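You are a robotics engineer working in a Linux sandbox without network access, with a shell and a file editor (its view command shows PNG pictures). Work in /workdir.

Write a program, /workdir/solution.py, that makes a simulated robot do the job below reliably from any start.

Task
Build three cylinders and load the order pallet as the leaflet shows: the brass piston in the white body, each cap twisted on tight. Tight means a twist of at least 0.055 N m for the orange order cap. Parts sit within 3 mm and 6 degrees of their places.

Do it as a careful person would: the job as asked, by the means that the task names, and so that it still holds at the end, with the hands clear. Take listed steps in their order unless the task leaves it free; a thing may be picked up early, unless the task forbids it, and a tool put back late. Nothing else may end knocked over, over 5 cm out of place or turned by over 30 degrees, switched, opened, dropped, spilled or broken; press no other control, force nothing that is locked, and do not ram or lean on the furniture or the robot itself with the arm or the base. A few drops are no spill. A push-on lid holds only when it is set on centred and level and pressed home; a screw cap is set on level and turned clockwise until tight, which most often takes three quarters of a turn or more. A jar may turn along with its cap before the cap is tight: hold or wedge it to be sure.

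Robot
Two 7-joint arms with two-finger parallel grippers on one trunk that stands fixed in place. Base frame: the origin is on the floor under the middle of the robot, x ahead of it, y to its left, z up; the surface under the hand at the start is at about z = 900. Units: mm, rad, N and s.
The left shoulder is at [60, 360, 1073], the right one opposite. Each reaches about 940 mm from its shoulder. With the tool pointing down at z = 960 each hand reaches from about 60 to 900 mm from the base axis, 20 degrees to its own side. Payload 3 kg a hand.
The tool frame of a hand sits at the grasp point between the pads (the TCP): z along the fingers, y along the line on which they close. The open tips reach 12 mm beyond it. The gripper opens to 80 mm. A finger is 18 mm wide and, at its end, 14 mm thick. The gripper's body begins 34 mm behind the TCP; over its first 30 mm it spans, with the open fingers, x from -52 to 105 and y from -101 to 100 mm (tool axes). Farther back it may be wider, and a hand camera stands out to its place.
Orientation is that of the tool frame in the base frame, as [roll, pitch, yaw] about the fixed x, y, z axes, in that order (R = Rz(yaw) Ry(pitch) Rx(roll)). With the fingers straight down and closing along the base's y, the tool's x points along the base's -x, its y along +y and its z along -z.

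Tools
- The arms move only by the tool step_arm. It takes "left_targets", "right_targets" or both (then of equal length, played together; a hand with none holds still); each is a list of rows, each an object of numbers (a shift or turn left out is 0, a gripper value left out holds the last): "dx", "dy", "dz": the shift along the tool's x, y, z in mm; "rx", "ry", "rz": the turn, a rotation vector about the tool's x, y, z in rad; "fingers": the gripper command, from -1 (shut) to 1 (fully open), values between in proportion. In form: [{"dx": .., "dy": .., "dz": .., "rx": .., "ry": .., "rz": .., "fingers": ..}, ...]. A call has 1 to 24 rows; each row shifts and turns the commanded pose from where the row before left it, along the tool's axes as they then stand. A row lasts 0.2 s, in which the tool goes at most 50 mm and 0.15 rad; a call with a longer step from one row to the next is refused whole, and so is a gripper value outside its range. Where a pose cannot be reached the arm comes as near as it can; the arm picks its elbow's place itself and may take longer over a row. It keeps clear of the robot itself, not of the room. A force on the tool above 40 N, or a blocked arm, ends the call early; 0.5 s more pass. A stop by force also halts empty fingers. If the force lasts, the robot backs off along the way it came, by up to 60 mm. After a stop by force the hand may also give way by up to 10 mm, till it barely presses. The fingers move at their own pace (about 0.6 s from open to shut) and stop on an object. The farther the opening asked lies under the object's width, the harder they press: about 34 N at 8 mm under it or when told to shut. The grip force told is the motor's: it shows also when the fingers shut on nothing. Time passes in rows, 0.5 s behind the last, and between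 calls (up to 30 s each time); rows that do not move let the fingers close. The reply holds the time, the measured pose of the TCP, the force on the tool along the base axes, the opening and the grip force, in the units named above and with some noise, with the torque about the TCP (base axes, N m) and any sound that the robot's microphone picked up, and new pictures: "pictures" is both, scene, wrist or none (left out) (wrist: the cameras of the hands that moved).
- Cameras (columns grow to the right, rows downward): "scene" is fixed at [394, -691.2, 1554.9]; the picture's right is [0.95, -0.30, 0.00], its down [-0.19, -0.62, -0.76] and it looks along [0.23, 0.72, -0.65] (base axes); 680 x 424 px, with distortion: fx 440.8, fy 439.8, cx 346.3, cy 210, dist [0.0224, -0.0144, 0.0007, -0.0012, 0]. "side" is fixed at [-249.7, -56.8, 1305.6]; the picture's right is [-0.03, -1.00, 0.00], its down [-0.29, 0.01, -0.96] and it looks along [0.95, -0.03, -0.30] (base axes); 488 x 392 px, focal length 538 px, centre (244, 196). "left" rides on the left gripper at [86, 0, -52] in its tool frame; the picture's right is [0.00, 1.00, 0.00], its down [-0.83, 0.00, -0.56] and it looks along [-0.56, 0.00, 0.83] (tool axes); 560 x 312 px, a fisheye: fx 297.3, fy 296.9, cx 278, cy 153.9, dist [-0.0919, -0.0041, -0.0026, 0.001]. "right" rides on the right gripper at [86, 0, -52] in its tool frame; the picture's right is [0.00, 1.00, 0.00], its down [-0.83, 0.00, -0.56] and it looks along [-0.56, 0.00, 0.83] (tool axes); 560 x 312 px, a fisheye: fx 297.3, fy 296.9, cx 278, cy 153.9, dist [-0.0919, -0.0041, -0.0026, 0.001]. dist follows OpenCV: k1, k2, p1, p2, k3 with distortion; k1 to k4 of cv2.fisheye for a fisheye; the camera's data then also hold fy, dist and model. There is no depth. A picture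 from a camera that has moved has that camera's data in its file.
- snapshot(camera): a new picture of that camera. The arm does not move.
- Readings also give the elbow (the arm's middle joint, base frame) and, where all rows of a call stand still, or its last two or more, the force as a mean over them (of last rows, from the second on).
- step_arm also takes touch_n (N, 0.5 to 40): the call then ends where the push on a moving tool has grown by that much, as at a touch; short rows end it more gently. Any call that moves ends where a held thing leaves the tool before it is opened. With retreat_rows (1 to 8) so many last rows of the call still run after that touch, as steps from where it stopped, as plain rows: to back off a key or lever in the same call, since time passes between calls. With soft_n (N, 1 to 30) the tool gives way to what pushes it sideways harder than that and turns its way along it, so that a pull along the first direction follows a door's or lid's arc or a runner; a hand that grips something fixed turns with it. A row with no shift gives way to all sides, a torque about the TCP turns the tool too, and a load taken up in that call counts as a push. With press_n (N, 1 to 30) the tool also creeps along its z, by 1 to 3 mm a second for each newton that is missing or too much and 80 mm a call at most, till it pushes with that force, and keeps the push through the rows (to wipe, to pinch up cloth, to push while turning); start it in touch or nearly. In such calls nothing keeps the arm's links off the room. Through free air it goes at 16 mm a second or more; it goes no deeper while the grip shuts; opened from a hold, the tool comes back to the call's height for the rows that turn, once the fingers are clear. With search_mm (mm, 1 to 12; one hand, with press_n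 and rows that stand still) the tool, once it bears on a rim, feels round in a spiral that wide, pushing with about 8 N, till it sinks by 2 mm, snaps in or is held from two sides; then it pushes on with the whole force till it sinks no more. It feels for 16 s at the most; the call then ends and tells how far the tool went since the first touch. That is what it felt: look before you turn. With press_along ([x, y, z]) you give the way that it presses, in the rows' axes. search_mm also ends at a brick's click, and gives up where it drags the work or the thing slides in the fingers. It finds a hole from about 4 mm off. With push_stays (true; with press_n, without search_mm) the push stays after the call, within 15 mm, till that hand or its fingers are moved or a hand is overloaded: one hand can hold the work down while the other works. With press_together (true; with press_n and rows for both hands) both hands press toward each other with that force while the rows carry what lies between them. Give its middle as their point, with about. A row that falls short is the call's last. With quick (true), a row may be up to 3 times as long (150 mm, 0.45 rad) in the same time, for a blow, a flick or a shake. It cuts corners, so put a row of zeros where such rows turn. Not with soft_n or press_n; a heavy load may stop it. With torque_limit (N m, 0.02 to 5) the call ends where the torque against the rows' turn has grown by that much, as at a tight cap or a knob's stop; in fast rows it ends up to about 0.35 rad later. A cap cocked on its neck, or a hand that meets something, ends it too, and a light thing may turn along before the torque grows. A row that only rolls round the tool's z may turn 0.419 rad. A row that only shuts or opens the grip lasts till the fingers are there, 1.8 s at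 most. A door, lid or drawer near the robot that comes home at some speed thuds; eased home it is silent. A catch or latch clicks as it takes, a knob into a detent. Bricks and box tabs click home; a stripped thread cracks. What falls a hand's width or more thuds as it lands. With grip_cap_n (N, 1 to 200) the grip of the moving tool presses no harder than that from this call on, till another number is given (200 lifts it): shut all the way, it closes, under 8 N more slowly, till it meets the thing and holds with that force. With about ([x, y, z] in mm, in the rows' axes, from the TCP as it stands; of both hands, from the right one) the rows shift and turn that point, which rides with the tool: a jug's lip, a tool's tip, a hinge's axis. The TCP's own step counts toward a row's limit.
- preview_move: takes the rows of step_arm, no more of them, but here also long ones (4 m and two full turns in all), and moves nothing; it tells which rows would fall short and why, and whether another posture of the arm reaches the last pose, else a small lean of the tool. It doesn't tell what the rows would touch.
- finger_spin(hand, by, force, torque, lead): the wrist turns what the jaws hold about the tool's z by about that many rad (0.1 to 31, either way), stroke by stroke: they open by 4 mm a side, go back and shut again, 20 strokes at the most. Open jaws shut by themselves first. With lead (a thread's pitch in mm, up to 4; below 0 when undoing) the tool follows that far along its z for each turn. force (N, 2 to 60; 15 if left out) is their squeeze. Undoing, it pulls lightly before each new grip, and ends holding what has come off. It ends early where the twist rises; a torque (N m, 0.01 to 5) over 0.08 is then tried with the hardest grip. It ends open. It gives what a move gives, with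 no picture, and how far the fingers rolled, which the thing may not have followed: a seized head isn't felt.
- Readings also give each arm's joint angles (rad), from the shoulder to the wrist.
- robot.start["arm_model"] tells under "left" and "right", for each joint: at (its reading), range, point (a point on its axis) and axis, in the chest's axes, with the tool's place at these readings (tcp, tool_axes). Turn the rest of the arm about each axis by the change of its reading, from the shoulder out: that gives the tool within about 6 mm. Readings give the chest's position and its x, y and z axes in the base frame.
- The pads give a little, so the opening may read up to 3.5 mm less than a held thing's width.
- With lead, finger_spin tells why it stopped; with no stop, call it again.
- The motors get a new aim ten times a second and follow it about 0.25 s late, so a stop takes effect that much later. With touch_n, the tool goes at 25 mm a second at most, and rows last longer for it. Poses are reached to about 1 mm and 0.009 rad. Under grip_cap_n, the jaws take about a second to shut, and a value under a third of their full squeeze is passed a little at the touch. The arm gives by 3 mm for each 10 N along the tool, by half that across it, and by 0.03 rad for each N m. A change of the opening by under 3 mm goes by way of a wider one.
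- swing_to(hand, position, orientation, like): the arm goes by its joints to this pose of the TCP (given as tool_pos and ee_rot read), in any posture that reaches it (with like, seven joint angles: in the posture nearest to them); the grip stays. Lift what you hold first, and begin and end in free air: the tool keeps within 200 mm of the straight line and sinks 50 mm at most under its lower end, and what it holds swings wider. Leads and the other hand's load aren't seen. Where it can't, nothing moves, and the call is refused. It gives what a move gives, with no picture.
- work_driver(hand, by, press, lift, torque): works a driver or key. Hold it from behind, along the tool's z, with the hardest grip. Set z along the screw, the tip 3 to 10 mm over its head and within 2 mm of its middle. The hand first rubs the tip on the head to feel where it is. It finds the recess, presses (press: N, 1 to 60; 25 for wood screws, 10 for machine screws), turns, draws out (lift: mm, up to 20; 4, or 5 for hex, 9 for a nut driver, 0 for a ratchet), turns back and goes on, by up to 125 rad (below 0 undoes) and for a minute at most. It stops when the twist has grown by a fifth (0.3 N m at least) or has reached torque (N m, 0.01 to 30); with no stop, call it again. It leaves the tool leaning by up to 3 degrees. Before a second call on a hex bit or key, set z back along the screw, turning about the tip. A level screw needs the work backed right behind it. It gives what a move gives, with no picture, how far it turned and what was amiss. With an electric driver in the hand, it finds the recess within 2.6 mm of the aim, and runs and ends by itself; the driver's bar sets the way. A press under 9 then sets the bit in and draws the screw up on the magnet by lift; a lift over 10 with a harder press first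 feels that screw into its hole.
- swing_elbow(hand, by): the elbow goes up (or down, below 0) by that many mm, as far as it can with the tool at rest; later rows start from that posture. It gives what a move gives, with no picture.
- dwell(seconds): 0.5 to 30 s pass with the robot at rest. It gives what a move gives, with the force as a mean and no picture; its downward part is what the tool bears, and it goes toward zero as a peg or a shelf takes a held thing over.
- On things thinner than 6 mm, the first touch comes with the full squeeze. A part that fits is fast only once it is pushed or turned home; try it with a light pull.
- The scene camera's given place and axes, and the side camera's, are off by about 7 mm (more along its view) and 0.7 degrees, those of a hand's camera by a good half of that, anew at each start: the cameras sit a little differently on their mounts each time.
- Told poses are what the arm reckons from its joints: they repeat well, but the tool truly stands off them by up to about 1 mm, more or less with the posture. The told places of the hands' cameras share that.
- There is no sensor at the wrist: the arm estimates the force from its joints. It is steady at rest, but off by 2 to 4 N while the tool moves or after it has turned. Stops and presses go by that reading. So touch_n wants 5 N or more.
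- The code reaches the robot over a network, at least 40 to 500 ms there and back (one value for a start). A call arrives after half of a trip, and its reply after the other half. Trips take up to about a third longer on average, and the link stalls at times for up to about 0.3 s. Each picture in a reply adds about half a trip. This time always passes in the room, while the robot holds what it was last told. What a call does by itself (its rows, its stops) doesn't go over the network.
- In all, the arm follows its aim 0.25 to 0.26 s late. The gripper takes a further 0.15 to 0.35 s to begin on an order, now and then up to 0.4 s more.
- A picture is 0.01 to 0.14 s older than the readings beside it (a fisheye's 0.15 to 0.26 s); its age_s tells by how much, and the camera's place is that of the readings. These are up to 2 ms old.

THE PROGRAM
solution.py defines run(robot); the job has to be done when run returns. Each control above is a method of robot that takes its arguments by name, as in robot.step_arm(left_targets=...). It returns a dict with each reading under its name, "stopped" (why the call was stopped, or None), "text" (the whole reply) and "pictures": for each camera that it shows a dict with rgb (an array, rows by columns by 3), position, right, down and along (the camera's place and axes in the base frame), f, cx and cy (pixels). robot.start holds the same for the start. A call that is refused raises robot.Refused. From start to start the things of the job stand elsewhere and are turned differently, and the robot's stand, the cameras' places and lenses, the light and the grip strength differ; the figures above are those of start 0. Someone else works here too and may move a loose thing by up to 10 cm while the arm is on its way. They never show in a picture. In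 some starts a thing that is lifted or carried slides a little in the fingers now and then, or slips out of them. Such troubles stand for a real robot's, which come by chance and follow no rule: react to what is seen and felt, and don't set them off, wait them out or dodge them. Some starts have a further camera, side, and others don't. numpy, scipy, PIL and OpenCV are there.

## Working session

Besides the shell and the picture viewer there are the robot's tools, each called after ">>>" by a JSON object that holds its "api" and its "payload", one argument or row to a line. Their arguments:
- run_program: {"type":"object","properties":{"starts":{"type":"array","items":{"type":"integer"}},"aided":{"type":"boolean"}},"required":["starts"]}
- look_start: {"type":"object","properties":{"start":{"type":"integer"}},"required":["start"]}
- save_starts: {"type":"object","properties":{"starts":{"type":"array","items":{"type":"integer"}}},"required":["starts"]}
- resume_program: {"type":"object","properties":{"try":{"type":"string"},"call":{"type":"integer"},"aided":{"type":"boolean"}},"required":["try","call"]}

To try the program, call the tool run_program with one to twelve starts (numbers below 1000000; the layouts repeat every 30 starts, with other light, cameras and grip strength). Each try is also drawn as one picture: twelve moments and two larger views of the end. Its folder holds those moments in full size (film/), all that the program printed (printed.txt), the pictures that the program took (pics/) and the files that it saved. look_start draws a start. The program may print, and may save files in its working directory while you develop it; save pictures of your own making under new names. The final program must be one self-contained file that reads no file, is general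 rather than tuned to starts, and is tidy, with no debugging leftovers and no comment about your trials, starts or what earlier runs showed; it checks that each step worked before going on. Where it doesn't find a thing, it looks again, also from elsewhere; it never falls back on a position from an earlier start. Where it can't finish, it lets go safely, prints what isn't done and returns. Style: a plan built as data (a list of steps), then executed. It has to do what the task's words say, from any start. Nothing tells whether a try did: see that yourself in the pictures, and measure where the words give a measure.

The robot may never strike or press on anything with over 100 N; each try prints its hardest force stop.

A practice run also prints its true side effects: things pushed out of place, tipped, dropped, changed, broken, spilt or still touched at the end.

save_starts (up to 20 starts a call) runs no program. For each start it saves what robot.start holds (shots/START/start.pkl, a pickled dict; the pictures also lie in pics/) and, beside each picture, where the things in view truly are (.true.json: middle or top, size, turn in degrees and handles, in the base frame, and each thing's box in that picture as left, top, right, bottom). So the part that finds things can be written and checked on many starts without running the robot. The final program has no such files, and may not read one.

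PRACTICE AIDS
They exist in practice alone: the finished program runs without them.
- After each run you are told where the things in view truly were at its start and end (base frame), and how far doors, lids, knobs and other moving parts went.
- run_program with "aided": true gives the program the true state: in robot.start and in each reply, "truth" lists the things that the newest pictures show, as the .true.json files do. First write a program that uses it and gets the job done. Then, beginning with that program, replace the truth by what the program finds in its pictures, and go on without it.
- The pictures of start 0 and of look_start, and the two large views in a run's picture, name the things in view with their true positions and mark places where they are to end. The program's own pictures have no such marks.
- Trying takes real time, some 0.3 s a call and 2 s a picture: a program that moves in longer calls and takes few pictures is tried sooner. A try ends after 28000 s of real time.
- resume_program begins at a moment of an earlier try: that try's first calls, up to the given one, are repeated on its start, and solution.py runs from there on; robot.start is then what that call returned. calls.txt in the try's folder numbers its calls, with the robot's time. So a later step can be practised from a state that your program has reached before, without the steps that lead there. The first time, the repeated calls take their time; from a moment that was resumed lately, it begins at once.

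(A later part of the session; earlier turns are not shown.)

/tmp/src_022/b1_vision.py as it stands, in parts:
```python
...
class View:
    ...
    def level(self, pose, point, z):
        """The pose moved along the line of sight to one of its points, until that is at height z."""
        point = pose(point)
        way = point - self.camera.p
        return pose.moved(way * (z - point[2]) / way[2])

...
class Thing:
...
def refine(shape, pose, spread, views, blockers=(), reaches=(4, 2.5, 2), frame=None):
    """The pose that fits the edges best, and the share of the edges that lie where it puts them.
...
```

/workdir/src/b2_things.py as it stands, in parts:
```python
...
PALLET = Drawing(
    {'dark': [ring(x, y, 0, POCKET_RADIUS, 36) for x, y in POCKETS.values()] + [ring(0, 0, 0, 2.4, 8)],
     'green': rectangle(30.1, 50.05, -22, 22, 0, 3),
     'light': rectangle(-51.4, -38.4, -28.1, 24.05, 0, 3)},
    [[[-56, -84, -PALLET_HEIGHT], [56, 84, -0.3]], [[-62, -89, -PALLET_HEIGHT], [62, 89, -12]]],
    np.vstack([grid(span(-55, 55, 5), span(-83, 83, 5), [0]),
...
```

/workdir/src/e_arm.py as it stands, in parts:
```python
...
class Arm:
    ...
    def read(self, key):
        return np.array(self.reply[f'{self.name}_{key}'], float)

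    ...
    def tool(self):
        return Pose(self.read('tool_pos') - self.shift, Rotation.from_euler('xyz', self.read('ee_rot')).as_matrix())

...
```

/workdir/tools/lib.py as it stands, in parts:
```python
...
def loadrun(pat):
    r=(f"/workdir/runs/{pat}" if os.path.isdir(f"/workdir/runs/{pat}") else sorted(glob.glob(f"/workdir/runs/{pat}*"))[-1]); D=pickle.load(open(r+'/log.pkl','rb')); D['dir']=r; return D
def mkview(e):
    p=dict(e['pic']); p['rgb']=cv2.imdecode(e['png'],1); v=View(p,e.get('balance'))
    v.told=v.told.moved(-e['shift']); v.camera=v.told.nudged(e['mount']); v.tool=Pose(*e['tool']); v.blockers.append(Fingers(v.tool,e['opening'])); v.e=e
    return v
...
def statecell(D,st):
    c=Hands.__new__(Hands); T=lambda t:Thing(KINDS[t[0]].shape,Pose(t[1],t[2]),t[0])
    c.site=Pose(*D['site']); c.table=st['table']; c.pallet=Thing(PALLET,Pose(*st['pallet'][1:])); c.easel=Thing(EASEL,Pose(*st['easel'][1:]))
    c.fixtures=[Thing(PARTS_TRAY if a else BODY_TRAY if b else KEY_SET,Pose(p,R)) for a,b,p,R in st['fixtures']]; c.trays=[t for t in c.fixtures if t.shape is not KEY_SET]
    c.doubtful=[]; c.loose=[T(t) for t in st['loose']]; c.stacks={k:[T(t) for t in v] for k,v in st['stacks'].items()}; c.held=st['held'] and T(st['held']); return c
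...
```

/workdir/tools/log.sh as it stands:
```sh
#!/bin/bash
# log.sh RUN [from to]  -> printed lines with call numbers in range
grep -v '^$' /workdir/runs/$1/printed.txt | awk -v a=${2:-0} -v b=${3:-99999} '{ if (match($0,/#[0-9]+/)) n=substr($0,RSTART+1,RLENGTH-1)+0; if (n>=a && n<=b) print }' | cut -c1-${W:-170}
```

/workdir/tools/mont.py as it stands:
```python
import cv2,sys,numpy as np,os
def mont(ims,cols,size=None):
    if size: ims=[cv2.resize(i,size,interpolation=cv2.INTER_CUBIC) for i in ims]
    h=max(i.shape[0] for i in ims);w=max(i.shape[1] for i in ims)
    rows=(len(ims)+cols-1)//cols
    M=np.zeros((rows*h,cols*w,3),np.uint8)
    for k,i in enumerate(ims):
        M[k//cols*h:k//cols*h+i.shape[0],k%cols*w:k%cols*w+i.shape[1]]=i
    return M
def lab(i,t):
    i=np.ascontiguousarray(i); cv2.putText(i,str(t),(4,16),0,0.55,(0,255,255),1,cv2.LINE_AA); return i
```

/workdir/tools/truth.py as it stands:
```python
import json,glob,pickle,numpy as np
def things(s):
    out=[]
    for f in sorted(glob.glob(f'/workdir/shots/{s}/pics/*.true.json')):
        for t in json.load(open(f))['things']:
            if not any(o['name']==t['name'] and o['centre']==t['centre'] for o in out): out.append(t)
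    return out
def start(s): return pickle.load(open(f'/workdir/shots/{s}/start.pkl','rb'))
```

>>> {"api": "run_program", "payload": {
  "starts": [2,26,42,1],
  "aided": true
}}

```text
start 2: the program ran to its end; ended at 1816 s after 807 calls; force stops 2, the hardest at 40 N; side effects: none; picture: runs/023_start2/film.png
truly, at the start (base frame, mm): green order body middle [476.0, 767.0, 912.0], turned 123.0 degrees; red order piston middle [477.0, 232.0, 910.0], turned 152.0 degrees; black order spring middle [263.0, 383.0, 907.0], turned 97.0 degrees; white order body middle [326.0, 760.0, 911.0], turned -103.0 degrees; brass order piston middle [435.0, 187.0, 914.0], turned -102.0 degrees; black order spring middle [473.0, 301.0, 907.0], turned 166.0 degrees; blue order body middle [401.0, 640.0, 916.0], turned 164.0 degrees; red order piston middle [265.0, 466.0, 910.0], turned 158.0 degrees; black order spring middle [262.0, 317.0, 907.0], turned 153.0 degrees; data carrier middle [328.0, 665.0, 913.0], turned -90.0 degrees; orange order cap middle [322.0, 326.0, 908.0], turned 90.0 degrees; orange order cap middle [347.0, 263.0, 908.0], turned 4.0 degrees; orange order cap middle [537.0, 215.0, 904.0], turned 125.0 degrees; order pallet middle [358.0, 466.0, 920.0], turned -180.0 degrees; hex key set middle [475.0, 520.0, 914.0], turned -90.0 degrees; order body tray middle [368.0, 634.0, 904.0], turned -90.0 degrees
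truly, at the end (base frame, mm): green order body middle [377.0, 230.0, 916.0], turned 139.0 degrees; red order piston middle [326.0, 408.0, 948.0], turned 69.0 degrees; white order body middle [392.0, 406.0, 946.0], turned -171.0 degrees; brass order piston middle [391.0, 406.0, 948.0], turned -178.0 degrees; black order spring middle [391.0, 406.0, 949.0], turned 97.0 degrees; blue order body middle [327.0, 407.0, 947.0], turned 97.0 degrees; red order piston middle [376.0, 230.0, 917.0], turned 176.0 degrees; data carrier middle [327.0, 521.0, 944.0], turned -90.0 degrees; orange order cap middle [392.0, 406.0, 957.0], turned 25.0 degrees; orange order cap middle [327.0, 407.0, 960.0], turned -99.0 degrees; orange order cap middle [377.0, 230.0, 930.0], turned -80.0 degrees; order pallet middle [360.0, 464.0, 920.0], turned 180.0 degrees; order leaflet middle [591.0, 500.0, 1033.0], turned -90.0 degrees; hex key set middle [475.0, 520.0, 914.0], turned -90.0 degrees; order parts tray middle [368.0, 260.0, 904.0], turned -90.0 degrees; order body tray middle [368.0, 634.0, 904.0], turned -90.0 degrees

start 26: the program ran to its end; ended at 1243 s after 511 calls; force stops 0; side effects: none; picture: runs/023_start26/film.png
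truly, at the start (base frame, mm): green order body middle [763.0, 158.0, 916.0], turned -135.0 degrees; red order piston middle [477.0, -51.0, 910.0], turned 132.0 degrees; black order spring middle [706.0, -296.0, 907.0], turned -174.0 degrees; white order body middle [950.0, 202.0, 911.0], turned 150.0 degrees; brass order piston middle [636.0, 128.0, 910.0], turned -149.0 degrees; black order spring middle [566.0, -144.0, 911.0], turned 80.0 degrees; blue order body middle [869.0, 271.0, 912.0], turned 141.0 degrees; red order piston middle [617.0, -236.0, 910.0], turned 7.0 degrees; black order spring middle [724.0, -67.0, 907.0], turned -107.0 degrees; data carrier middle [808.0, 203.0, 913.0], turned -135.0 degrees; orange order cap middle [632.0, -84.0, 909.0], turned -63.0 degrees; orange order cap middle [518.0, -79.0, 908.0], turned 45.0 degrees; orange order cap middle [471.0, -126.0, 908.0], turned 45.0 degrees; order parts tray middle [550.0, -112.0, 904.0], turned -135.0 degrees; order pallet middle [689.0, 41.0, 920.0], turned 135.0 degrees; order leaflet middle [877.0, -100.0, 1033.0], turned -135.0 degrees
truly, at the end (base frame, mm): green order body middle [754.0, 63.0, 947.0], turned 102.0 degrees; red order piston middle [753.0, 63.0, 948.0], turned 77.0 degrees; black order spring middle [668.0, -12.0, 949.0], turned 51.0 degrees; white order body middle [668.0, -12.0, 946.0], turned -87.0 degrees; brass order piston middle [668.0, -12.0, 948.0], turned 145.0 degrees; black order spring middle [627.0, 38.0, 949.0], turned 13.0 degrees; blue order body middle [625.0, 38.0, 947.0], turned 51.0 degrees; red order piston middle [625.0, 38.0, 948.0], turned -113.0 degrees; black order spring middle [753.0, 63.0, 949.0], turned -170.0 degrees;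 data carrier middle [711.0, 113.0, 944.0], turned -135.0 degrees; orange order cap middle [754.0, 63.0, 960.0], turned -131.0 degrees; orange order cap middle [625.0, 38.0, 960.0], turned -58.0 degrees; orange order cap middle [668.0, -12.0, 957.0], turned -58.0 degrees

start 42: the program ran to its end; ended at 1083 s after 488 calls; force stops 0; side effects: none; picture: runs/023_start42/film.png
truly, at the start (base frame, mm): green order body middle [724.0, 136.0, 916.0], turned -138.0 degrees; red order piston middle [467.0, -207.0, 914.0], turned 127.0 degrees; black order spring middle [551.0, -284.0, 907.0], turned 110.0 degrees; white order body middle [897.0, 127.0, 911.0], turned -1.0 degrees; brass order piston middle [679.0, -113.0, 910.0], turned -142.0 degrees; black order spring middle [440.0, -96.0, 907.0], turned 8.0 degrees; blue order body middle [760.0, 91.0, 916.0], turned 55.0 degrees; red order piston middle [483.0, -36.0, 910.0], turned -116.0 degrees; black order spring middle [603.0, -237.0, 907.0], turned -5.0 degrees; data carrier middle [859.0, 213.0, 909.0], turned -157.0 degrees; orange order cap middle [529.0, -68.0, 908.0], turned 45.0 degrees; orange order cap middle [592.0, -138.0, 908.0], turned 50.0 degrees; orange order cap middle [425.0, -166.0, 908.0], turned -25.0 degrees; order leaflet middle [842.0, -135.0, 1033.0], turned -135.0 degrees; order parts tray middle [515.0, -147.0, 904.0], turned -135.0 degrees; order pallet middle [653.0, 6.0, 920.0], turned 135.0 degrees
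truly, at the end (base frame, mm): green order body middle [717.0, 24.0, 947.0], turned -176.0 degrees; red order piston middle [718.0, 24.0, 948.0], turned 61.0 degrees; black order spring middle [589.0, -8.0, 949.0], turned 40.0 degrees; white order body middle [635.0, -56.0, 946.0], turned 173.0 degrees; brass order piston middle [636.0, -55.0, 948.0], turned 151.0 degrees; black order spring middle [717.0, 25.0, 949.0], turned -58.0 degrees; blue order body middle [589.0, -9.0, 947.0], turned 45.0 degrees; red order piston middle [589.0, -8.0, 948.0], turned 165.0 degrees; black order spring middle [636.0, -55.0, 949.0], turned -108.0 degrees; data carrier middle [671.0, 71.0, 944.0], turned 173.0 degrees; orange order cap middle [717.0, 24.0, 960.0], turned -87.0 degrees; orange order cap middle [635.0, -56.0, 957.0], turned -36.0 degrees; orange order cap middle [589.0, -9.0, 960.0], turned -130.0 degrees; order parts tray middle [515.0, -147.0, 904.0], turned -135.0 degrees

start 1: the program ran to its end; ended at 1050 s after 476 calls; force stops 0; side effects: none; picture: runs/023_start1/film.png
truly, at the start (base frame, mm): green order body middle [734.0, 73.0, 916.0], turned 168.0 degrees; red order piston middle [485.0, -266.0, 914.0], turned -153.0 degrees; black order spring middle [448.0, -305.0, 907.0], turned -19.0 degrees; white order body middle [850.0, 116.0, 911.0], turned -12.0 degrees; brass order piston middle [631.0, 32.0, 910.0], turned 46.0 degrees; black order spring middle [591.0, -349.0, 907.0], turned -67.0 degrees; blue order body middle [784.0, 18.0, 916.0], turned 9.0 degrees; red order piston middle [541.0, -128.0, 914.0], turned -118.0 degrees; black order spring middle [399.0, -203.0, 907.0], turned -127.0 degrees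; data carrier middle [832.0, 197.0, 909.0], turned 18.0 degrees; orange order cap middle [491.0, -168.0, 908.0], turned 20.0 degrees; orange order cap middle [660.0, -383.0, 904.0], turned -26.0 degrees; orange order cap middle [439.0, -243.0, 908.0], turned -38.0 degrees; order parts tray middle [515.0, -218.0, 904.0], turned -135.0 degrees; order pallet middle [653.0, -65.0, 920.0], turned 135.0 degrees; order leaflet middle [842.0, -206.0, 1033.0], turned -135.0 degrees
truly, at the end (base frame, mm): green order body middle [717.0, -45.0, 947.0], turned 102.0 degrees; red order piston middle [588.0, -72.0, 948.0], turned 73.0 degrees; black order spring middle [717.0, -45.0, 949.0], turned -85.0 degrees; white order body middle [632.0, -121.0, 946.0], turned -152.0 degrees; brass order piston middle [631.0, -122.0, 948.0], turned -7.0 degrees; black order spring middle [588.0, -73.0, 949.0], turned -53.0 degrees; blue order body middle [587.0, -72.0, 947.0], turned -173.0 degrees; red order piston middle [717.0, -45.0, 948.0], turned 116.0 degrees; black order spring middle [632.0, -122.0, 949.0], turned 169.0 degrees; data carrier middle [673.0, 5.0, 944.0], turned -15.0 degrees; orange order cap middle [587.0, -72.0, 960.0], turned -150.0 degrees; orange order cap middle [632.0, -121.0, 957.0], turned -107.0 degrees; orange order cap middle [717.0, -45.0, 960.0], turned -132.0 degrees; order parts tray middle [515.0, -218.0, 904.0], turned -135.0 degrees
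```

```bash
cd /workdir; for s in 2 26 42 1; do echo == $s; tools/log.sh 023_start$s | grep "setback\|BUG\|SEARCH\|done\|stopped" | cut -c1-170 | head -40; done
```

```text
== 2
   #73 stopped: stopped in row 1 (left hand): it sank and bears again, or is held from two sides; the commanded pose is now th
#73   SEARCH ['the left tool went since the first touch: [-1.4, -1.4, -6.2]', 'stopped in row 1 (left hand): it sank and bears again, or is held from']
   #110 stopped: stopped in row 1 (left hand): it sank and bears again, or is held from two sides; the commanded pose is now th
#110   SEARCH ['the left tool went since the first touch: [0.3, 0.0, -6.2]', 'stopped in row 1 (left hand): it sank and bears again, or is held from']
   #299 stopped: stopped in row 4 (left hand): the force on the tool passed its limit at 40 N (the readings are from after the 
#299   gauge raised stopped in row 4 (left hand): the force on the tool passed its limit at 40 N (th
#299   place raised stopped in row 4 (left hand): the force on the tool passed its limit at 40 N (th
setback, load the cap (green pocket): stopped in row 4 (left hand): the force on the tool passed its limit at 40 N (the readings are from after the stop); the commanded p
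   #310 stopped: stopped in row 9 (left hand): the force on the tool passed its limit at 40 N (the readings are from after the 
#310   gauge raised stopped in row 9 (left hand): the force on the tool passed its limit at 40 N (th
#310   place raised stopped in row 9 (left hand): the force on the tool passed its limit at 40 N (th
setback, load the cap (green pocket): stopped in row 9 (left hand): the force on the tool passed its limit at 40 N (the readings are from after the stop); the commanded p
setback, load the cap (green pocket): the arm did not get there
setback, load the cap (green pocket): the cap is not where it was seen
setback, load the cap (green pocket): no cap is in sight and in reach
setback, load the cap (green pocket): no cap is in sight and in reach
setback, load the cap (green pocket): no cap is in sight and in reach
setback, load the cap (green pocket): no cap is in sight and in reach
setback, load the cap (green pocket): no cap is in sight and in reach
setback, load the cap (green pocket): no cap is in sight and in reach
setback, load the cap (green pocket): no cap is in sight and in reach
setback, load the cap (green pocket): no cap is in sight and in reach
not done: load the cap (green pocket); tighten the cap (green pocket); inspect the cap (green pocket)
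== 26
   #91 stopped: stopped in row 1 (left hand): it sank and bears again, or is held from two sides; the commanded pose is now th
#91   SEARCH ['the left tool went since the first touch: [-1.9, 6.2, -7.4]', 'stopped in row 1 (left hand): it sank and bears again, or is held from']
   #139 stopped: stopped in row 1 (left hand): it sank and bears again, or is held from two sides; the commanded pose is now th
#139   SEARCH ['the left tool went since the first touch: [2.7, 2.5, -6.0]', 'stopped in row 1 (left hand): it sank and bears again, or is held from']
   #247 stopped: stopped in row 1 (right hand): it sank and bears again, or is held from two sides; the commanded pose is now t
#247   SEARCH ['the right tool went since the first touch: [1.6, -2.3, -10.9]', 'stopped in row 1 (right hand): it sank and bears again, or is held fro']
setback, load the spring (white pocket): the spring is not where it was seen
setback, load the spring (white pocket): the spring has slid in the fingers
done
== 42
   #141 stopped: stopped in row 1 (left hand): it sank and bears again, or is held from two sides; the commanded pose is now th
#141   SEARCH ['the left tool went since the first touch: [1.6, -2.4, -11.2]', 'stopped in row 1 (left hand): it sank and bears again, or is held from']
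setback, load the spring (white pocket): the spring has turned in the fingers
setback, load the spring (white pocket): the spring has turned in the fingers
setback, load the spring (white pocket): the spring has turned in the fingers
setback, load the spring (white pocket): the spring has turned in the fingers
setback, load the spring (white pocket): the spring has turned in the fingers
done
== 1
   #70 stopped: stopped in row 1 (left hand): it sank and bears again, or is held from two sides; the commanded pose is now th
#70   SEARCH ['the left tool went since the first touch: [-0.2, 4.5, -5.8]', 'stopped in row 1 (left hand): it sank and bears again, or is held from']
setback, load the white body (white pocket): the white body has slid in the fingers
#176   SEARCH ['the left tool went since the first touch: [1.9, 2.7, -6.6]']
setback, load the cap (white pocket): the cap has turned in the fingers
done
```

```bash
cd /workdir; tools/log.sh 023_start1 30 200 | cut -c1-150 | head -150
```

```text
#35   measure: v24 0.88 [784.26  15.23 903.9 ] lean 0  T blue [784, 18] y9 t0 z[904, 929]
#35   verify: True [('blue body', 0.88, 36, 150)]
#36   measure: v25 0.91 [850.85 115.92 900.  ] lean 0  T white [850, 116] y-12 t0 z[900, 922]
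#36   verify: True [('white body', 0.91, 13, 268)]
#36   survey: [('cap', 0.96, 226, -222), ('spring', 0.96, -83, -275), ('cap', 0.96, -28, -276), ('red piston', 0.96, 20, -261), ('cap', 0.96, -43, -18
#36 t113 pick> left blue body at [ 36.2  150.46   3.9 ] cost 1.0 h44 p0.20 open 54
#37   measure: v26 0.83 [783.23  15.74 903.9 ] lean 0  T blue [784, 18] y9 t0 z[904, 929]
#38   measure: v27 0.78 [783.49  16.08 903.9 ] lean 0  T blue [784, 18] y9 t0 z[904, 929]
#40   feel_down: short 0.0 err [-0.31 -0.1 ] F [0.2 0.6 0.9]
#41   pick: w39.0 held [ 3.08  0.11 25.59] ax [-11.22  -0.2 ] sh0.00
#43   feel_down: short 5.9 err [-0.98 -0.34] F [0.3 1.2 1.4]
#44   feel_down: short 6.0 err [-1.86  0.69] F [-1.5  0.6 -0.6]
#45   gauge: v28 aside 1.2 held [ 2.23  0.67 25.77] ax [-11.22  -0.2 ] sh0.82 w39.0
#46   measure_mouth: v29 pallet [652.67 -65.15] -45.09 sh0.97 h0 p0.19
#47   feel_down: short -0.3 err [-0.13  0.15] F [0.3 0.6 0.3]
#48   feel_down: short 7.9 err [-1.83 -0.08] F [-0.4 -0.8  1. ]
#50   feel_down: short 5.8 err [-1.31 -0.35] F [ 0.4 -1.   2.3]
#51   feel_down: short 5.9 err [-0.95  0.28] F [ 0.2 -1.5 -1.1]
#52   gauge: v30 aside 0.7 held [ 1.67  0.78 25.77] ax [-11.22  -0.2 ] sh0.78 w39.0
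#53   measure_mouth: v31 pallet [652.84 -66.13] -45.09 sh0.99 h0 p0.20
#54   feel_down: short -0.7 err [ 0.15 -0.34] F [-0.6 -1.2  1.3]
#55   feel_down: short 8.1 err [-1.74 -0.25] F [ 1.9  0.2 -0.3]
#57   feel_down: short 6.1 err [-1.41  0.11] F [ 0.6 -0.6  1.2]
#58   feel_down: short 6.2 err [-0.73 -0.35] F [ 0.5  0.4 -2.2]
#59   gauge: v32 aside 0.2 held [ 1.8   0.46 25.94] ax [-11.22  -0.2 ] sh0.83 w39.0
#60   measure_mouth: v33 pallet [652.92 -66.32] -45.13 sh0.95 h0 p0.19
#61   feel_down: short 0.4 err [-0.65 -0.2 ] F [ 0.9 -0.5 -0.2]
#62   feel_down: short 8.1 err [-1.83 -0.03] F [-0.9 -0.5  0.3]
#64   feel_down: short 5.9 err [-1.37 -0.25] F [0.  1.3 0.4]
#65   feel_down: short 5.8 err [-1.13  0.54] F [-0.3 -0.8  1. ]
#66   gauge: v34 aside 0.1 held [ 1.84  0.33 25.74] ax [-11.22  -0.2 ] sh0.83 w39.0
#67   measure_mouth: v35 pallet [652.2 -64.8] -45.12 sh0.98 h0 p0.19
#68   feel_down: short 0.6 err [-0.06  0.13] F [-1.9 -0.9  2.3]
#69   feel_down: short 8.4 err [-1.9   0.24] F [ 0.6 -0.5 -0.2]
   #70 stopped: stopped in row 1 (left hand): it sank and bears again, or is held from two sides; the commanded pose is now th
#70   SEARCH ['the left tool went since the first touch: [-0.2, 4.5, -5.8]', 'stopped in row 1 (left hand): it sank and bears again, or is held from']
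#71   eased z 960.7 F [ 0.4 -1.3  2. ]
#73   place: v36 T blue [588, -76] y-36 t0 z[934, 959]
#73   measure_mouth: v36 pallet [652.2  -63.37] -48.01 sh0.97 h0 p0.21
#73   evidence: v36 blue body blue 0.94
#73 t188 pick> left white body at [ 13.18 268.82   0.  ] cost 3.1 h54 p0.20 open 54
#74   measure: v37 0.94 [850.42 113.45 900.  ] lean 0  T white [850, 116] y-12 t0 z[900, 922]
#75   measure: v38 0.89 [850.71 113.64 900.  ] lean 0  T white [850, 116] y-12 t0 z[900, 922]
#77   feel_down: short -0.8 err [ 0.45 -0.1 ] F [0.1 0.1 2.3]
#78   pick: w39.0 held [ 1.73  0.11 21.99] ax [-11.38   0.03] sh0.00
#80   feel_down: short 6.2 err [-1.81  0.57] F [ 1.1 -0.7  2.1]
#81   feel_down: short 6.4 err [-1.13 -0.05] F [ 0.7 -0.7  0.4]
#82   gauge: v39 aside 1.5 held [ 0.37  0.44 22.68] ax [-11.38   0.03] sh0.53 w39.0
#83   measure_mouth: v40 pallet [652.25 -62.33] -48.09 sh0.98 h-5 p0.20
#84   feel_down: short -0.6 err [0.27 0.01] F [1.3 0.  0. ]
#85   feel_down: short 8.0 err [-2.1  -0.32] F [-1.4 -0.3 -0.1]
#87   feel_down: short 6.1 err [-1.16  0.59] F [ 0.1  0.3 -0.4]
#88   feel_down: short 6.0 err [-1.84 -0.25] F [0.  0.  0.3]
#89   gauge: v41 aside 0.2 held [ 0.4   0.23 22.67] ax [-11.38   0.03] sh0.53 w39.0
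#90   measure_mouth: v42 pallet [652.34 -61.88] -48.05 sh1.00 h-5 p0.20
#91   feel_down: short -0.1 err [ 0.27 -0.09] F [1.4 0.6 0.8]
#92   feel_down: short 7.7 err [-1.39 -0.05] F [-1.9 -0.2 -0.3]
#94   feel_down: short 6.1 err [-1.34  0.08] F [-1.2 -0.7  2.4]
#95   feel_down: short 6.0 err [-1.28  0.09] F [0.1 0.2 0.1]
#96   gauge: v43 aside 0.6 held [ 0.9   0.45 22.58] ax [-11.38   0.03] sh0.54 w39.0
#97   measure_mouth: v44 pallet [652.24 -62.32] -48.09 sh0.97 h-5 p0.20
#98   feel_down: short 3.5 err [-1.32  0.36] F [ 0.6 -0.1  2.1]
#99   feel_down: short 13.4 err [-3.21  0.05] F [0.1 0.  1.6]
#101   feel_down: short 12.5 err [-2.79 -0.18] F [-0.7 -2.8  1.8]
#102   feel_down: short 11.7 err [-2.22  0.1 ] F [ 0.3  1.3 -1.6]
#102   gauge raised the white body has slid in the fingers
#102   place raised the white body has slid in the fingers
setback, load the white body (white pocket): the white body has slid in the fingers
#104   feel_down: short 6.2 err [-1.75 -0.36] F [-0.3 -0.9  1.9]
#106   put_down: [('white body', 0.55, 17, -158)]
#107 t256 pick> left white body at [  17.12 -158.17    3.9 ] cost 0.4 h-5 p-0.00 open 54
#108   measure: v47 0.84 [ 553.44 -190.05  903.9 ] lean 0  T white [554, -188] y-81 t0 z[904, 926]
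#109   measure: v48 0.76 [ 553.64 -190.53  903.9 ] lean 0  T white [554, -188] y-81 t0 z[904, 926]
#111   feel_down: short -0.2 err [-0.15 -0.27] F [-1.3 -0.2  1. ]
#112   pick: w39.0 held [ 0.15  0.27 22.7 ] ax [0.   0.09] sh0.00
#114   feel_down: short 6.1 err [0.83 0.12] F [2.6 0.1 1.9]
#115   feel_down: short 6.2 err [-0.49  0.12] F [-2.6  1.3 -0.3]
#116   gauge: v49 aside 0.6 held [-0.42  0.17 22.9 ] ax [0.   0.09] sh0.64 w39.0
#117   measure_mouth: v50 pallet [651.4  -61.51] -48.07 sh0.99 h-5 p-0.00
#118   feel_down: short 0.3 err [-0.27  0.04] F [ 0.6 -1.4  0.9]
#119   feel_down: short 7.9 err [-0.91 -0.07] F [ 0.  -0.2  0.4]
#121   feel_down: short 6.3 err [-0.12 -0.26] F [ 0.4 -0.4  2. ]
#122   feel_down: short 6.1 err [-0.39  0.11] F [-1.3 -0.9 -0.8]
#123   gauge: v51 aside 0.3 held [-0.37  0.42 23.  ] ax [-0.    0.09] sh0.62 w39.0
#124   measure_mouth: v52 pallet [652.46 -63.43] -48.03 sh1.00 h-5 p-0.00
#125   feel_down: short -0.1 err [-0.73  0.04] F [-1.1  0.2  0.6]
#126   feel_down: short 7.9 err [-0.11 -0.75] F [1.  0.7 1.9]
#128   feel_down: short 6.0 err [-0.13  0.36] F [0.7 0.2 1.5]
#129   feel_down: short 6.1 err [-0.18 -0.02] F [-0.7 -1.2 -0.3]
#130   gauge: v53 aside 0.4 held [-0.06  0.26 23.1 ] ax [-0.    0.09] sh0.60 w39.0
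#131   measure_mouth: v54 pallet [651.32 -61.72] -48.05 sh0.99 h-5 p-0.00
#132   feel_down: short -0.3 err [ 0.39 -0.3 ] F [-1.  -0.3  0.8]
#133   feel_down: short 8.7 err [-0.11 -0.05] F [ 1.7  2.  -1.5]
#135   feel_down: short 7.0 err [-0.19 -0.41] F [-1.1  0.3 -0.2]
#136   feel_down: short 7.0 err [0.3  0.39] F [ 0.7 -1.1  1.1]
#137   gauge: v55 aside 0.5 held [ 0.41  0.33 24.1 ] ax [-0.    0.09] sh0.70 w39.0
#138   measure_mouth: v56 pallet [652.57 -63.19] -48.04 sh1.00 h-5 p0.00
#139   feel_down: short -0.3 err [0.08 0.1 ] F [ 0.7 -0.4 -1.2]
#140   feel_down: short 1.7 err [-0.14  0.05] F [0.6 0.9 2.5]
#142   place: v57 T white [633, -125] y-86 t0 z[934, 957]
#142   measure_mouth: v57 pallet [652.7  -63.49] -47.99 sh1.00 h-6 p-0.01
#142   evidence: v57 white body white 0.93
#142 t322 pick> left green body at [-40.34 156.15   3.9 ] cost 0.4 h4 p-0.00 open 54
#143   measure: v58 0.93 [733.49  71.54 903.9 ] lean 0  T green [734, 73] y168 t0 z[904, 929]
#144   measure: v59 0.92 [733.82  71.68 903.9 ] lean 0  T green [734, 73] y168 t0 z[904, 929]
#146   feel_down: short -0.2 err [-0.19 -0.57] F [0.  2.2 1.6]
#147   pick: w39.0 held [ 0.19  0.57 25.7 ] ax [ 0.11 -0.21] sh0.00
#149   feel_down: short 5.8 err [0.   0.02] F [ 0.4 -0.8 -0.2]
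#150   feel_down: short 6.0 err [-0.02 -0.37] F [-0.2 -1.   0.7]
#151   gauge: v60 aside 0.7 held [-0.47  0.41 25.7 ] ax [ 0.11 -0.21] sh0.89 w39.0
#152   measure_mouth: v61 pallet [651.51 -62.79] -48.03 sh1.00 h4 p-0.00
#153   feel_down: short 0.4 err [-0.45  0.1 ] F [-0.4  1.1  2.4]
#154   feel_down: short 7.3 err [-0.64 -0.14] F [ 0.2 -0.4 -1.1]
#156   feel_down: short 6.3 err [-1.   -0.31] F [-1.7 -0.9  0.3]
#157   feel_down: short 6.5 err [ 0.01 -0.11] F [1.3 0.  0.1]
#158   gauge: v62 aside 0.5 held [-0.94  0.36 26.2 ] ax [ 0.11 -0.21] sh0.78 w39.0
#159   measure_mouth: v63 pallet [651.64 -62.99] -47.98 sh0.98 h4 p-0.00
#160   feel_down: short -0.5 err [0.93 0.09] F [-2.1 -0.1  1.1]
#161   feel_down: short 6.9 err [-0.27  0.37] F [0.2 0.2 0.9]
#163   feel_down: short 6.0 err [-0.7  -0.77] F [ 1.2 -0.4  1.9]
#164   feel_down: short 5.9 err [-0.16  0.34] F [0.7 0.6 0.5]
#165   gauge: v64 aside 0.4 held [-0.62  0.11 26.1 ] ax [ 0.11 -0.21] sh0.77 w39.0
#166   measure_mouth: v65 pallet [652.01 -63.01] -47.95 sh0.96 h4 p-0.00
#167   feel_down: short 0.1 err [-0.09 -0.47] F [-1.2 -1.   0.7]
#168   feel_down: short 7.1 err [-0.01 -0.27] F [ 0.3 -0.2  0.3]
#170   feel_down: short 6.1 err [-0.7  -0.17] F [-0.1  1.1  3.1]
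#171   feel_down: short 5.5 err [0.12 0.2 ] F [ 1.7 -2.4 -2.1]
#172   gauge: v66 aside 0.4 held [-1.03  0.02 25.6 ] ax [ 0.11 -0.21] sh0.85 w39.0
#173   measure_mouth: v67 pallet [651.73 -62.99] -48.00 sh1.00 h4 p-0.00
#174   feel_down: short -0.4 err [-0.05  0.32] F [ 0.8  0.4 -1.8]
#175   feel_down: short 7.7 err [ 0.59 -0.11] F [1.7 1.1 1.3]
#176   SEARCH ['the left tool went since the first touch: [1.9, 2.7, -6.6]']
#177   eased z 959.9 F [4.2 2.4 1.2]
#179   place: v68 T green [717, -45] y168 t0 z[934, 959]
#179   measure_mouth: v68 pallet [652.45 -58.9 ] -48.90 sh0.94 h6 p-0.01
#179   evidence: v68 green body green 0.93
#179 t406 pick> left red piston at [  20.68 -261.15    3.9 ] cost 0.0 h4 p-0.00 open 21
#180   measure: v69 0.95 [ 485.26 -267.86  903.9 ] lean 0  T red [485, -266] y-153 t0 z[904, 925]
#181   measure: v70 0.77 [ 485.09 -268.47  903.9 ] lean 0  T red [485, -266] y-153 t0 z[904, 925]
#183   feel_down: short -0.4 err [ 0.13 -0.12] F [-0.9 -0.9 -0.8]
#184   pick: w6.6 held [-0.13  0.13 25.5 ] ax [ 0.11 -0.21] sh0.00
#186   feel_down: short 6.1 err [ 0.08 -0.67] F [1.  1.5 1.2]
#187   feel_down: short 6.2 err [ 0.44 -0.74] F [-1.6 -1.2 -0.9]
#188   gauge: v71 aside 0.3 held [ 0.17  0.15 25.7 ] ax [ 0.11 -0.21] sh0.81 w6.6
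#189   measure_mouth: v72 pallet [652.13 -59.58] -48.93 sh0.99 body [0.23 0.38] sh0.89 h4 p-0.00
#190   feel_down: short -0.3 err [-0.15 -0.13] F [-1.3 -2.   2.1]
#191   feel_down: short -0.4 err [-0.42 -0.29] F [-0.8  1.4 -0.3]
#193   place: v73 T red [588, -70] y-152 t0 z[937, 958] | blue [588, -70] y-37 t0 z[934, 959]
#193   measure_mouth: v73 pallet [651.8  -59.65] -48.96 sh0.97 body [0.46 0.5 ] sh0.91 h4 p-0.00
#193   evidence: v73 red piston blue 1.00
```

```bash
cd /workdir; cat > /tmp/t.py <<'EOF'
exec(open('/workdir/tools/lib.py').read())
D=loadrun(sys.argv[1]); 
for st in D['state']:
    if st['tag'] not in ('gauge','mouth') or not int(sys.argv[2])<=st['v']<=int(sys.argv[3]): continue
    c=statecell(D,st); v=mkview(D['views'][st['v']]); known=c.pallet.pose
    bl=c.loaded+([Thing(c.held.shape,v.tool@c.held.pose)] if c.held else [])
    pose,sh=refine(PALLET,known,[5,5,5,0,0,0.05],[v],bl,(5,3,2))
    e=D['views'][st['v']]; n,k,r=D['log'][e['call']-1]
    print(st['v'],st['tag'],n,'free',pose.p,'%.2f'%math.degrees(pose.heading),'sh%.2f'%sh,'lev',v.level(pose,np.zeros(3),known.p[2]).p,'age',e['pic'].get('age_s'),'toolz %.1f'%v.tool.p[2])
EOF
python3 /tmp/t.py 023_start1 28 75
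```

```text
28 gauge snapshot free [653.34 -66.01 941.42] -45.11 sh0.98 lev [653.84 -66.52 941.  ] age 0.192 toolz 966.7
29 mouth step_arm free [653.56 -66.   940.15] -45.09 sh0.97 lev [651.9  -65.35 941.  ] age 0.19 toolz 975.4
30 gauge snapshot free [653.38 -66.26 941.46] -45.09 sh0.99 lev [653.94 -66.81 941.  ] age 0.205 toolz 966.6
31 mouth step_arm free [653.04 -66.33 940.81] -45.09 sh0.99 lev [652.67 -66.18 941.  ] age 0.19 toolz 975.5
32 gauge snapshot free [653.13 -66.47 941.47] -45.11 sh0.99 lev [653.71 -67.03 941.  ] age 0.185 toolz 966.8
33 mouth step_arm free [653.16 -66.54 940.78] -45.13 sh0.95 lev [652.73 -66.37 941.  ] age 0.183 toolz 975.7
34 gauge snapshot free [652.94 -66.52 941.5 ] -45.10 sh0.99 lev [653.55 -67.12 941.  ] age 0.205 toolz 966.6
35 mouth step_arm free [653.51 -66.05 939.75] -45.12 sh0.98 lev [651.07 -65.09 941.  ] age 0.179 toolz 975.4
36 mouth step_arm free [651.83 -63.1  941.45] -48.01 sh0.90 lev [652.44 -63.35 941.  ] age 0.212 toolz 1009.2
39 gauge snapshot free [652.29 -63.13 941.64] -47.83 sh0.93 lev [652.94 -64.09 941.  ] age 0.204 toolz 963.3
40 mouth step_arm free [652.46 -62.56 940.79] -48.09 sh1.00 lev [652.18 -62.52 941.  ] age 0.191 toolz 972.1
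41 gauge snapshot free [652.16 -63.08 941.65] -47.81 sh0.93 lev [652.83 -64.07 941.  ] age 0.203 toolz 963.3
42 mouth step_arm free [652.74 -62.34 940.61] -48.05 sh1.00 lev [652.22 -62.25 941.  ] age 0.191 toolz 972.6
43 gauge snapshot free [652.21 -63.03 941.51] -47.82 sh0.93 lev [652.74 -63.82 941.  ] age 0.2 toolz 963.3
44 mouth step_arm free [652.61 -62.74 940.64] -48.09 sh0.97 lev [652.13 -62.65 941.  ] age 0.184 toolz 972.3
49 gauge snapshot free [652.32 -63.42 941.38] -47.95 sh0.98 lev [652.61 -63.76 941.  ] age 0.202 toolz 963.9
50 mouth step_arm free [652.22 -62.45 939.8 ] -48.07 sh1.00 lev [651.11 -62.38 941.  ] age 0.203 toolz 972.5
51 gauge snapshot free [648.8  -62.07 941.98] -50.67 sh0.52 lev [649.53 -62.98 941.  ] age 0.189 toolz 964.0
52 mouth step_arm free [652.23 -63.19 941.3 ] -48.07 sh1.00 lev [652.52 -63.21 941.  ] age 0.192 toolz 972.2
53 gauge snapshot free [652.12 -63.19 941.44] -47.96 sh1.00 lev [652.46 -63.58 941.  ] age 0.185 toolz 964.1
54 mouth step_arm free [652.35 -62.93 939.46] -48.04 sh0.99 lev [650.95 -62.83 941.  ] age 0.189 toolz 972.8
55 gauge snapshot free [651.99 -62.89 941.27] -47.92 sh0.99 lev [652.2  -63.14 941.  ] age 0.185 toolz 965.1
56 mouth step_arm free [652.34 -62.92 941.33] -48.07 sh1.00 lev [652.65 -62.94 941.  ] age 0.199 toolz 973.9
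57 mouth step_arm free [652.25 -63.02 941.87] -48.05 sh0.88 lev [652.8  -63.06 941.  ] age 0.186 toolz 1008.6
60 gauge snapshot free [652.1  -63.18 941.44] -48.02 sh1.00 lev [652.43 -63.54 941.  ] age 0.205 toolz 966.7
61 mouth step_arm free [651.95 -63.14 940.44] -48.02 sh0.98 lev [651.92 -62.69 941.  ] age 0.183 toolz 975.0
62 gauge snapshot free [652.28 -63.27 941.45] -47.88 sh0.94 lev [652.63 -63.64 941.  ] age 0.191 toolz 967.2
63 mouth step_arm free [651.95 -63.24 940.62] -47.98 sh1.00 lev [651.92 -62.94 941.  ] age 0.185 toolz 976.1
64 gauge snapshot free [652.18 -63.45 941.24] -47.89 sh0.99 lev [652.37 -63.65 941.  ] age 0.211 toolz 967.1
65 mouth step_arm free [652.12 -63.11 940.87] -47.96 sh0.99 lev [652.11 -63.   941.  ] age 0.185 toolz 976.0
66 gauge snapshot free [652.11 -63.64 941.65] -47.85 sh1.00 lev [652.62 -64.18 941.  ] age 0.183 toolz 966.6
67 mouth step_arm free [651.92 -63.14 940.77] -48.00 sh1.00 lev [651.9  -62.96 941.  ] age 0.201 toolz 975.3
68 mouth step_arm free [652.   -58.59 941.72] -48.88 sh0.90 lev [652.05 -58.97 941.  ] age 0.212 toolz 1009.4
71 gauge snapshot free [652.3  -59.02 941.6 ] -48.81 sh1.00 lev [652.83 -59.45 941.  ] age 0.18 toolz 966.7
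72 mouth step_arm free [651.68 -59.14 941.72] -48.96 sh0.98 lev [652.58 -59.45 941.  ] age 0.198 toolz 994.3
73 mouth step_arm free [651.58 -59.41 941.5 ] -48.95 sh1.00 lev [652.08 -59.57 941.  ] age 0.207 toolz 1021.8
```

```bash
cd /workdir; tools/log.sh 023_start2 268 345 | cut -c1-190 | grep -v "twist:"
```

```text
#268   feel_down: short -0.0 err [ 0.05 -0.42] F [ 0.4 -1.3  1.2]
#269   grip_cap: left pulls 6 w38.3 h50 p-0.00 z 971.4
#283   eased z 969.6 F [-2.8  3.8  1.1]
#285   tighten: True [0.09 0.05 0.11 0.09 0.1  0.1 ] T white [392, 406] y-171 t0 z[934, 957] | brass [391, 406] y-178 t0 z[937, 958] | black [391, 406] y97 t0 z[942, 956]
#285 t553 pick> left cap at [ 179.2 -252.5    0. ] cost 1.0 h-150 p-0.10 open 54
#286   measure: v97 0.87 [536.76 216.41 900.7 ] lean 0  T orange [537, 215] y125 t0 z[900, 908]
#287   measure: v98 0.95 [536.59 216.52 900.7 ] lean 0  T orange [537, 215] y125 t0 z[900, 908]
#289   feel_down: short -0.4 err [0.33 0.14] F [-0.4  0.1 -0.9]
#290   pick: w38.5 held [-0.86 -0.15 16.6 ] ax [ 5.61 -0.02] sh0.00
#293   feel_down: short 5.8 err [ 0.5  -0.01] F [1.  0.1 1. ]
#294   feel_down: short 5.8 err [0.5  0.06] F [ 0.2 -0.1  0. ]
#295   gauge: v99 aside 0.4 held [-1.21 -0.09 16.36] ax [ 5.61 -0.02] sh0.89 w38.5
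#296   measure_mouth: v100 pallet [359.68 464.41] 0.10 sh0.99 body [-0.    0.15] sh0.84 h0 p-0.09
#297   feel_down: short -0.2 err [-0.77 -0.27] F [-0.1 -1.  -0.5]
#298   feel_down: short 2.2 err [-0.01  0.16] F [-0.4  1.1 -0.2]
   #299 stopped: stopped in row 4 (left hand): the force on the tool passed its limit at 40 N (the readings are from after the 
#299   gauge raised stopped in row 4 (left hand): the force on the tool passed its limit at 40 N (th
#299   place raised stopped in row 4 (left hand): the force on the tool passed its limit at 40 N (th
setback, load the cap (green pocket): stopped in row 4 (left hand): the force on the tool passed its limit at 40 N (the readings are from after the stop); the commanded p
#301   feel_down: short -0.6 err [-0.4   0.92] F [0.4 0.5 3. ]
#303   put_down: [('cap', 0.96, 18, -235)]
#304 t595 pick> left cap at [  18.37 -235.05    3.9 ] cost 0.1 h0 p-0.00 open 54
#305   measure: v103 0.92 [377.96 231.96 904.6 ] lean 0  T orange [377, 232] y-83 t0 z[904, 912]
#306   measure: v104 0.88 [377.41 232.41 904.6 ] lean 0  T orange [377, 232] y-83 t0 z[904, 912]
#308   feel_down: short 0.2 err [ 0.06 -0.5 ] F [ 1.3  0.5 -0.5]
#309   pick: w38.5 held [-0.04  0.5  17.3 ] ax [0.11 0.03] sh0.00
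   #310 stopped: stopped in row 9 (left hand): the force on the tool passed its limit at 40 N (the readings are from after the 
#310   gauge raised stopped in row 9 (left hand): the force on the tool passed its limit at 40 N (th
#310   place raised stopped in row 9 (left hand): the force on the tool passed its limit at 40 N (th
setback, load the cap (green pocket): stopped in row 9 (left hand): the force on the tool passed its limit at 40 N (the readings are from after the stop); the commanded p
#312   feel_down: short 0.2 err [-0.13 -0.52] F [ 0.  -0.7 -0.7]
#314   put_down: [('cap', 0.96, 18, -237)]
#315 t616 pick> left cap at [  18.4  -237.91    3.9 ] cost 0.1 h0 p-0.00 open 54
#316   measure: v107 0.94 [377.44 228.71 904.6 ] lean 0  T orange [377, 229] y-81 t0 z[904, 912]
#317   measure: v108 0.92 [377.67 229.04 904.6 ] lean 0  T orange [377, 229] y-81 t0 z[904, 912]
#319   feel_down: short -0.3 err [-0.43  0.02] F [-0.2 -0.7  0.9]
#320   pick: w38.3 held [ 0.43 -0.03 16.8 ] ax [ 0.   -0.09] sh0.00
#322   gauge raised the arm did not get there
#322   place raised the arm did not get there
setback, load the cap (green pocket): the arm did not get there
#324   feel_down: short 20.4 err [-0.23 -0.27] F [0.2 0.6 0.9]
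#326   put_down: [('cap', 0.35, 30, -235)]
#327 t636 pick> left cap at [  30.37 -235.51    3.9 ] cost 0.1 h0 p-0.00 open 54
#328   measure: v111 0.34 [390.58 232.44 904.6 ] lean 0  T green [377, 230] y139 t0 z[904, 929] | red [376, 230] y176 t0 z[907, 928] | black [375, 230] y140 t0 z[911, 926
#329   measure: v112 0.18 [390.58 232.44 904.6 ] lean 0  T green [377, 230] y139 t0 z[904, 929] | red [376, 230] y176 t0 z[907, 928] | black [375, 230] y140 t0 z[911, 926
#329   pick raised the cap is not where it was seen
setback, load the cap (green pocket): the cap is not where it was seen
#334   measure: v115 0.36 [393.04 232.4  904.6 ] lean 0  T green [377, 230] y139 t0 z[904, 929] | red [376, 230] y176 t0 z[907, 928] | black [375, 230] y140 t0 z[911, 926
#334   verify: False [('cap', 0.36, 35, -234)]
#336   measure: v117 0.34 [393.33 231.35 904.6 ] lean 0  T green [377, 230] y139 t0 z[904, 929] | red [376, 230] y176 t0 z[907, 928] | black [375, 230] y140 t0 z[911, 926
#336   verify: False [('cap', 0.34, 32, -235)]
```

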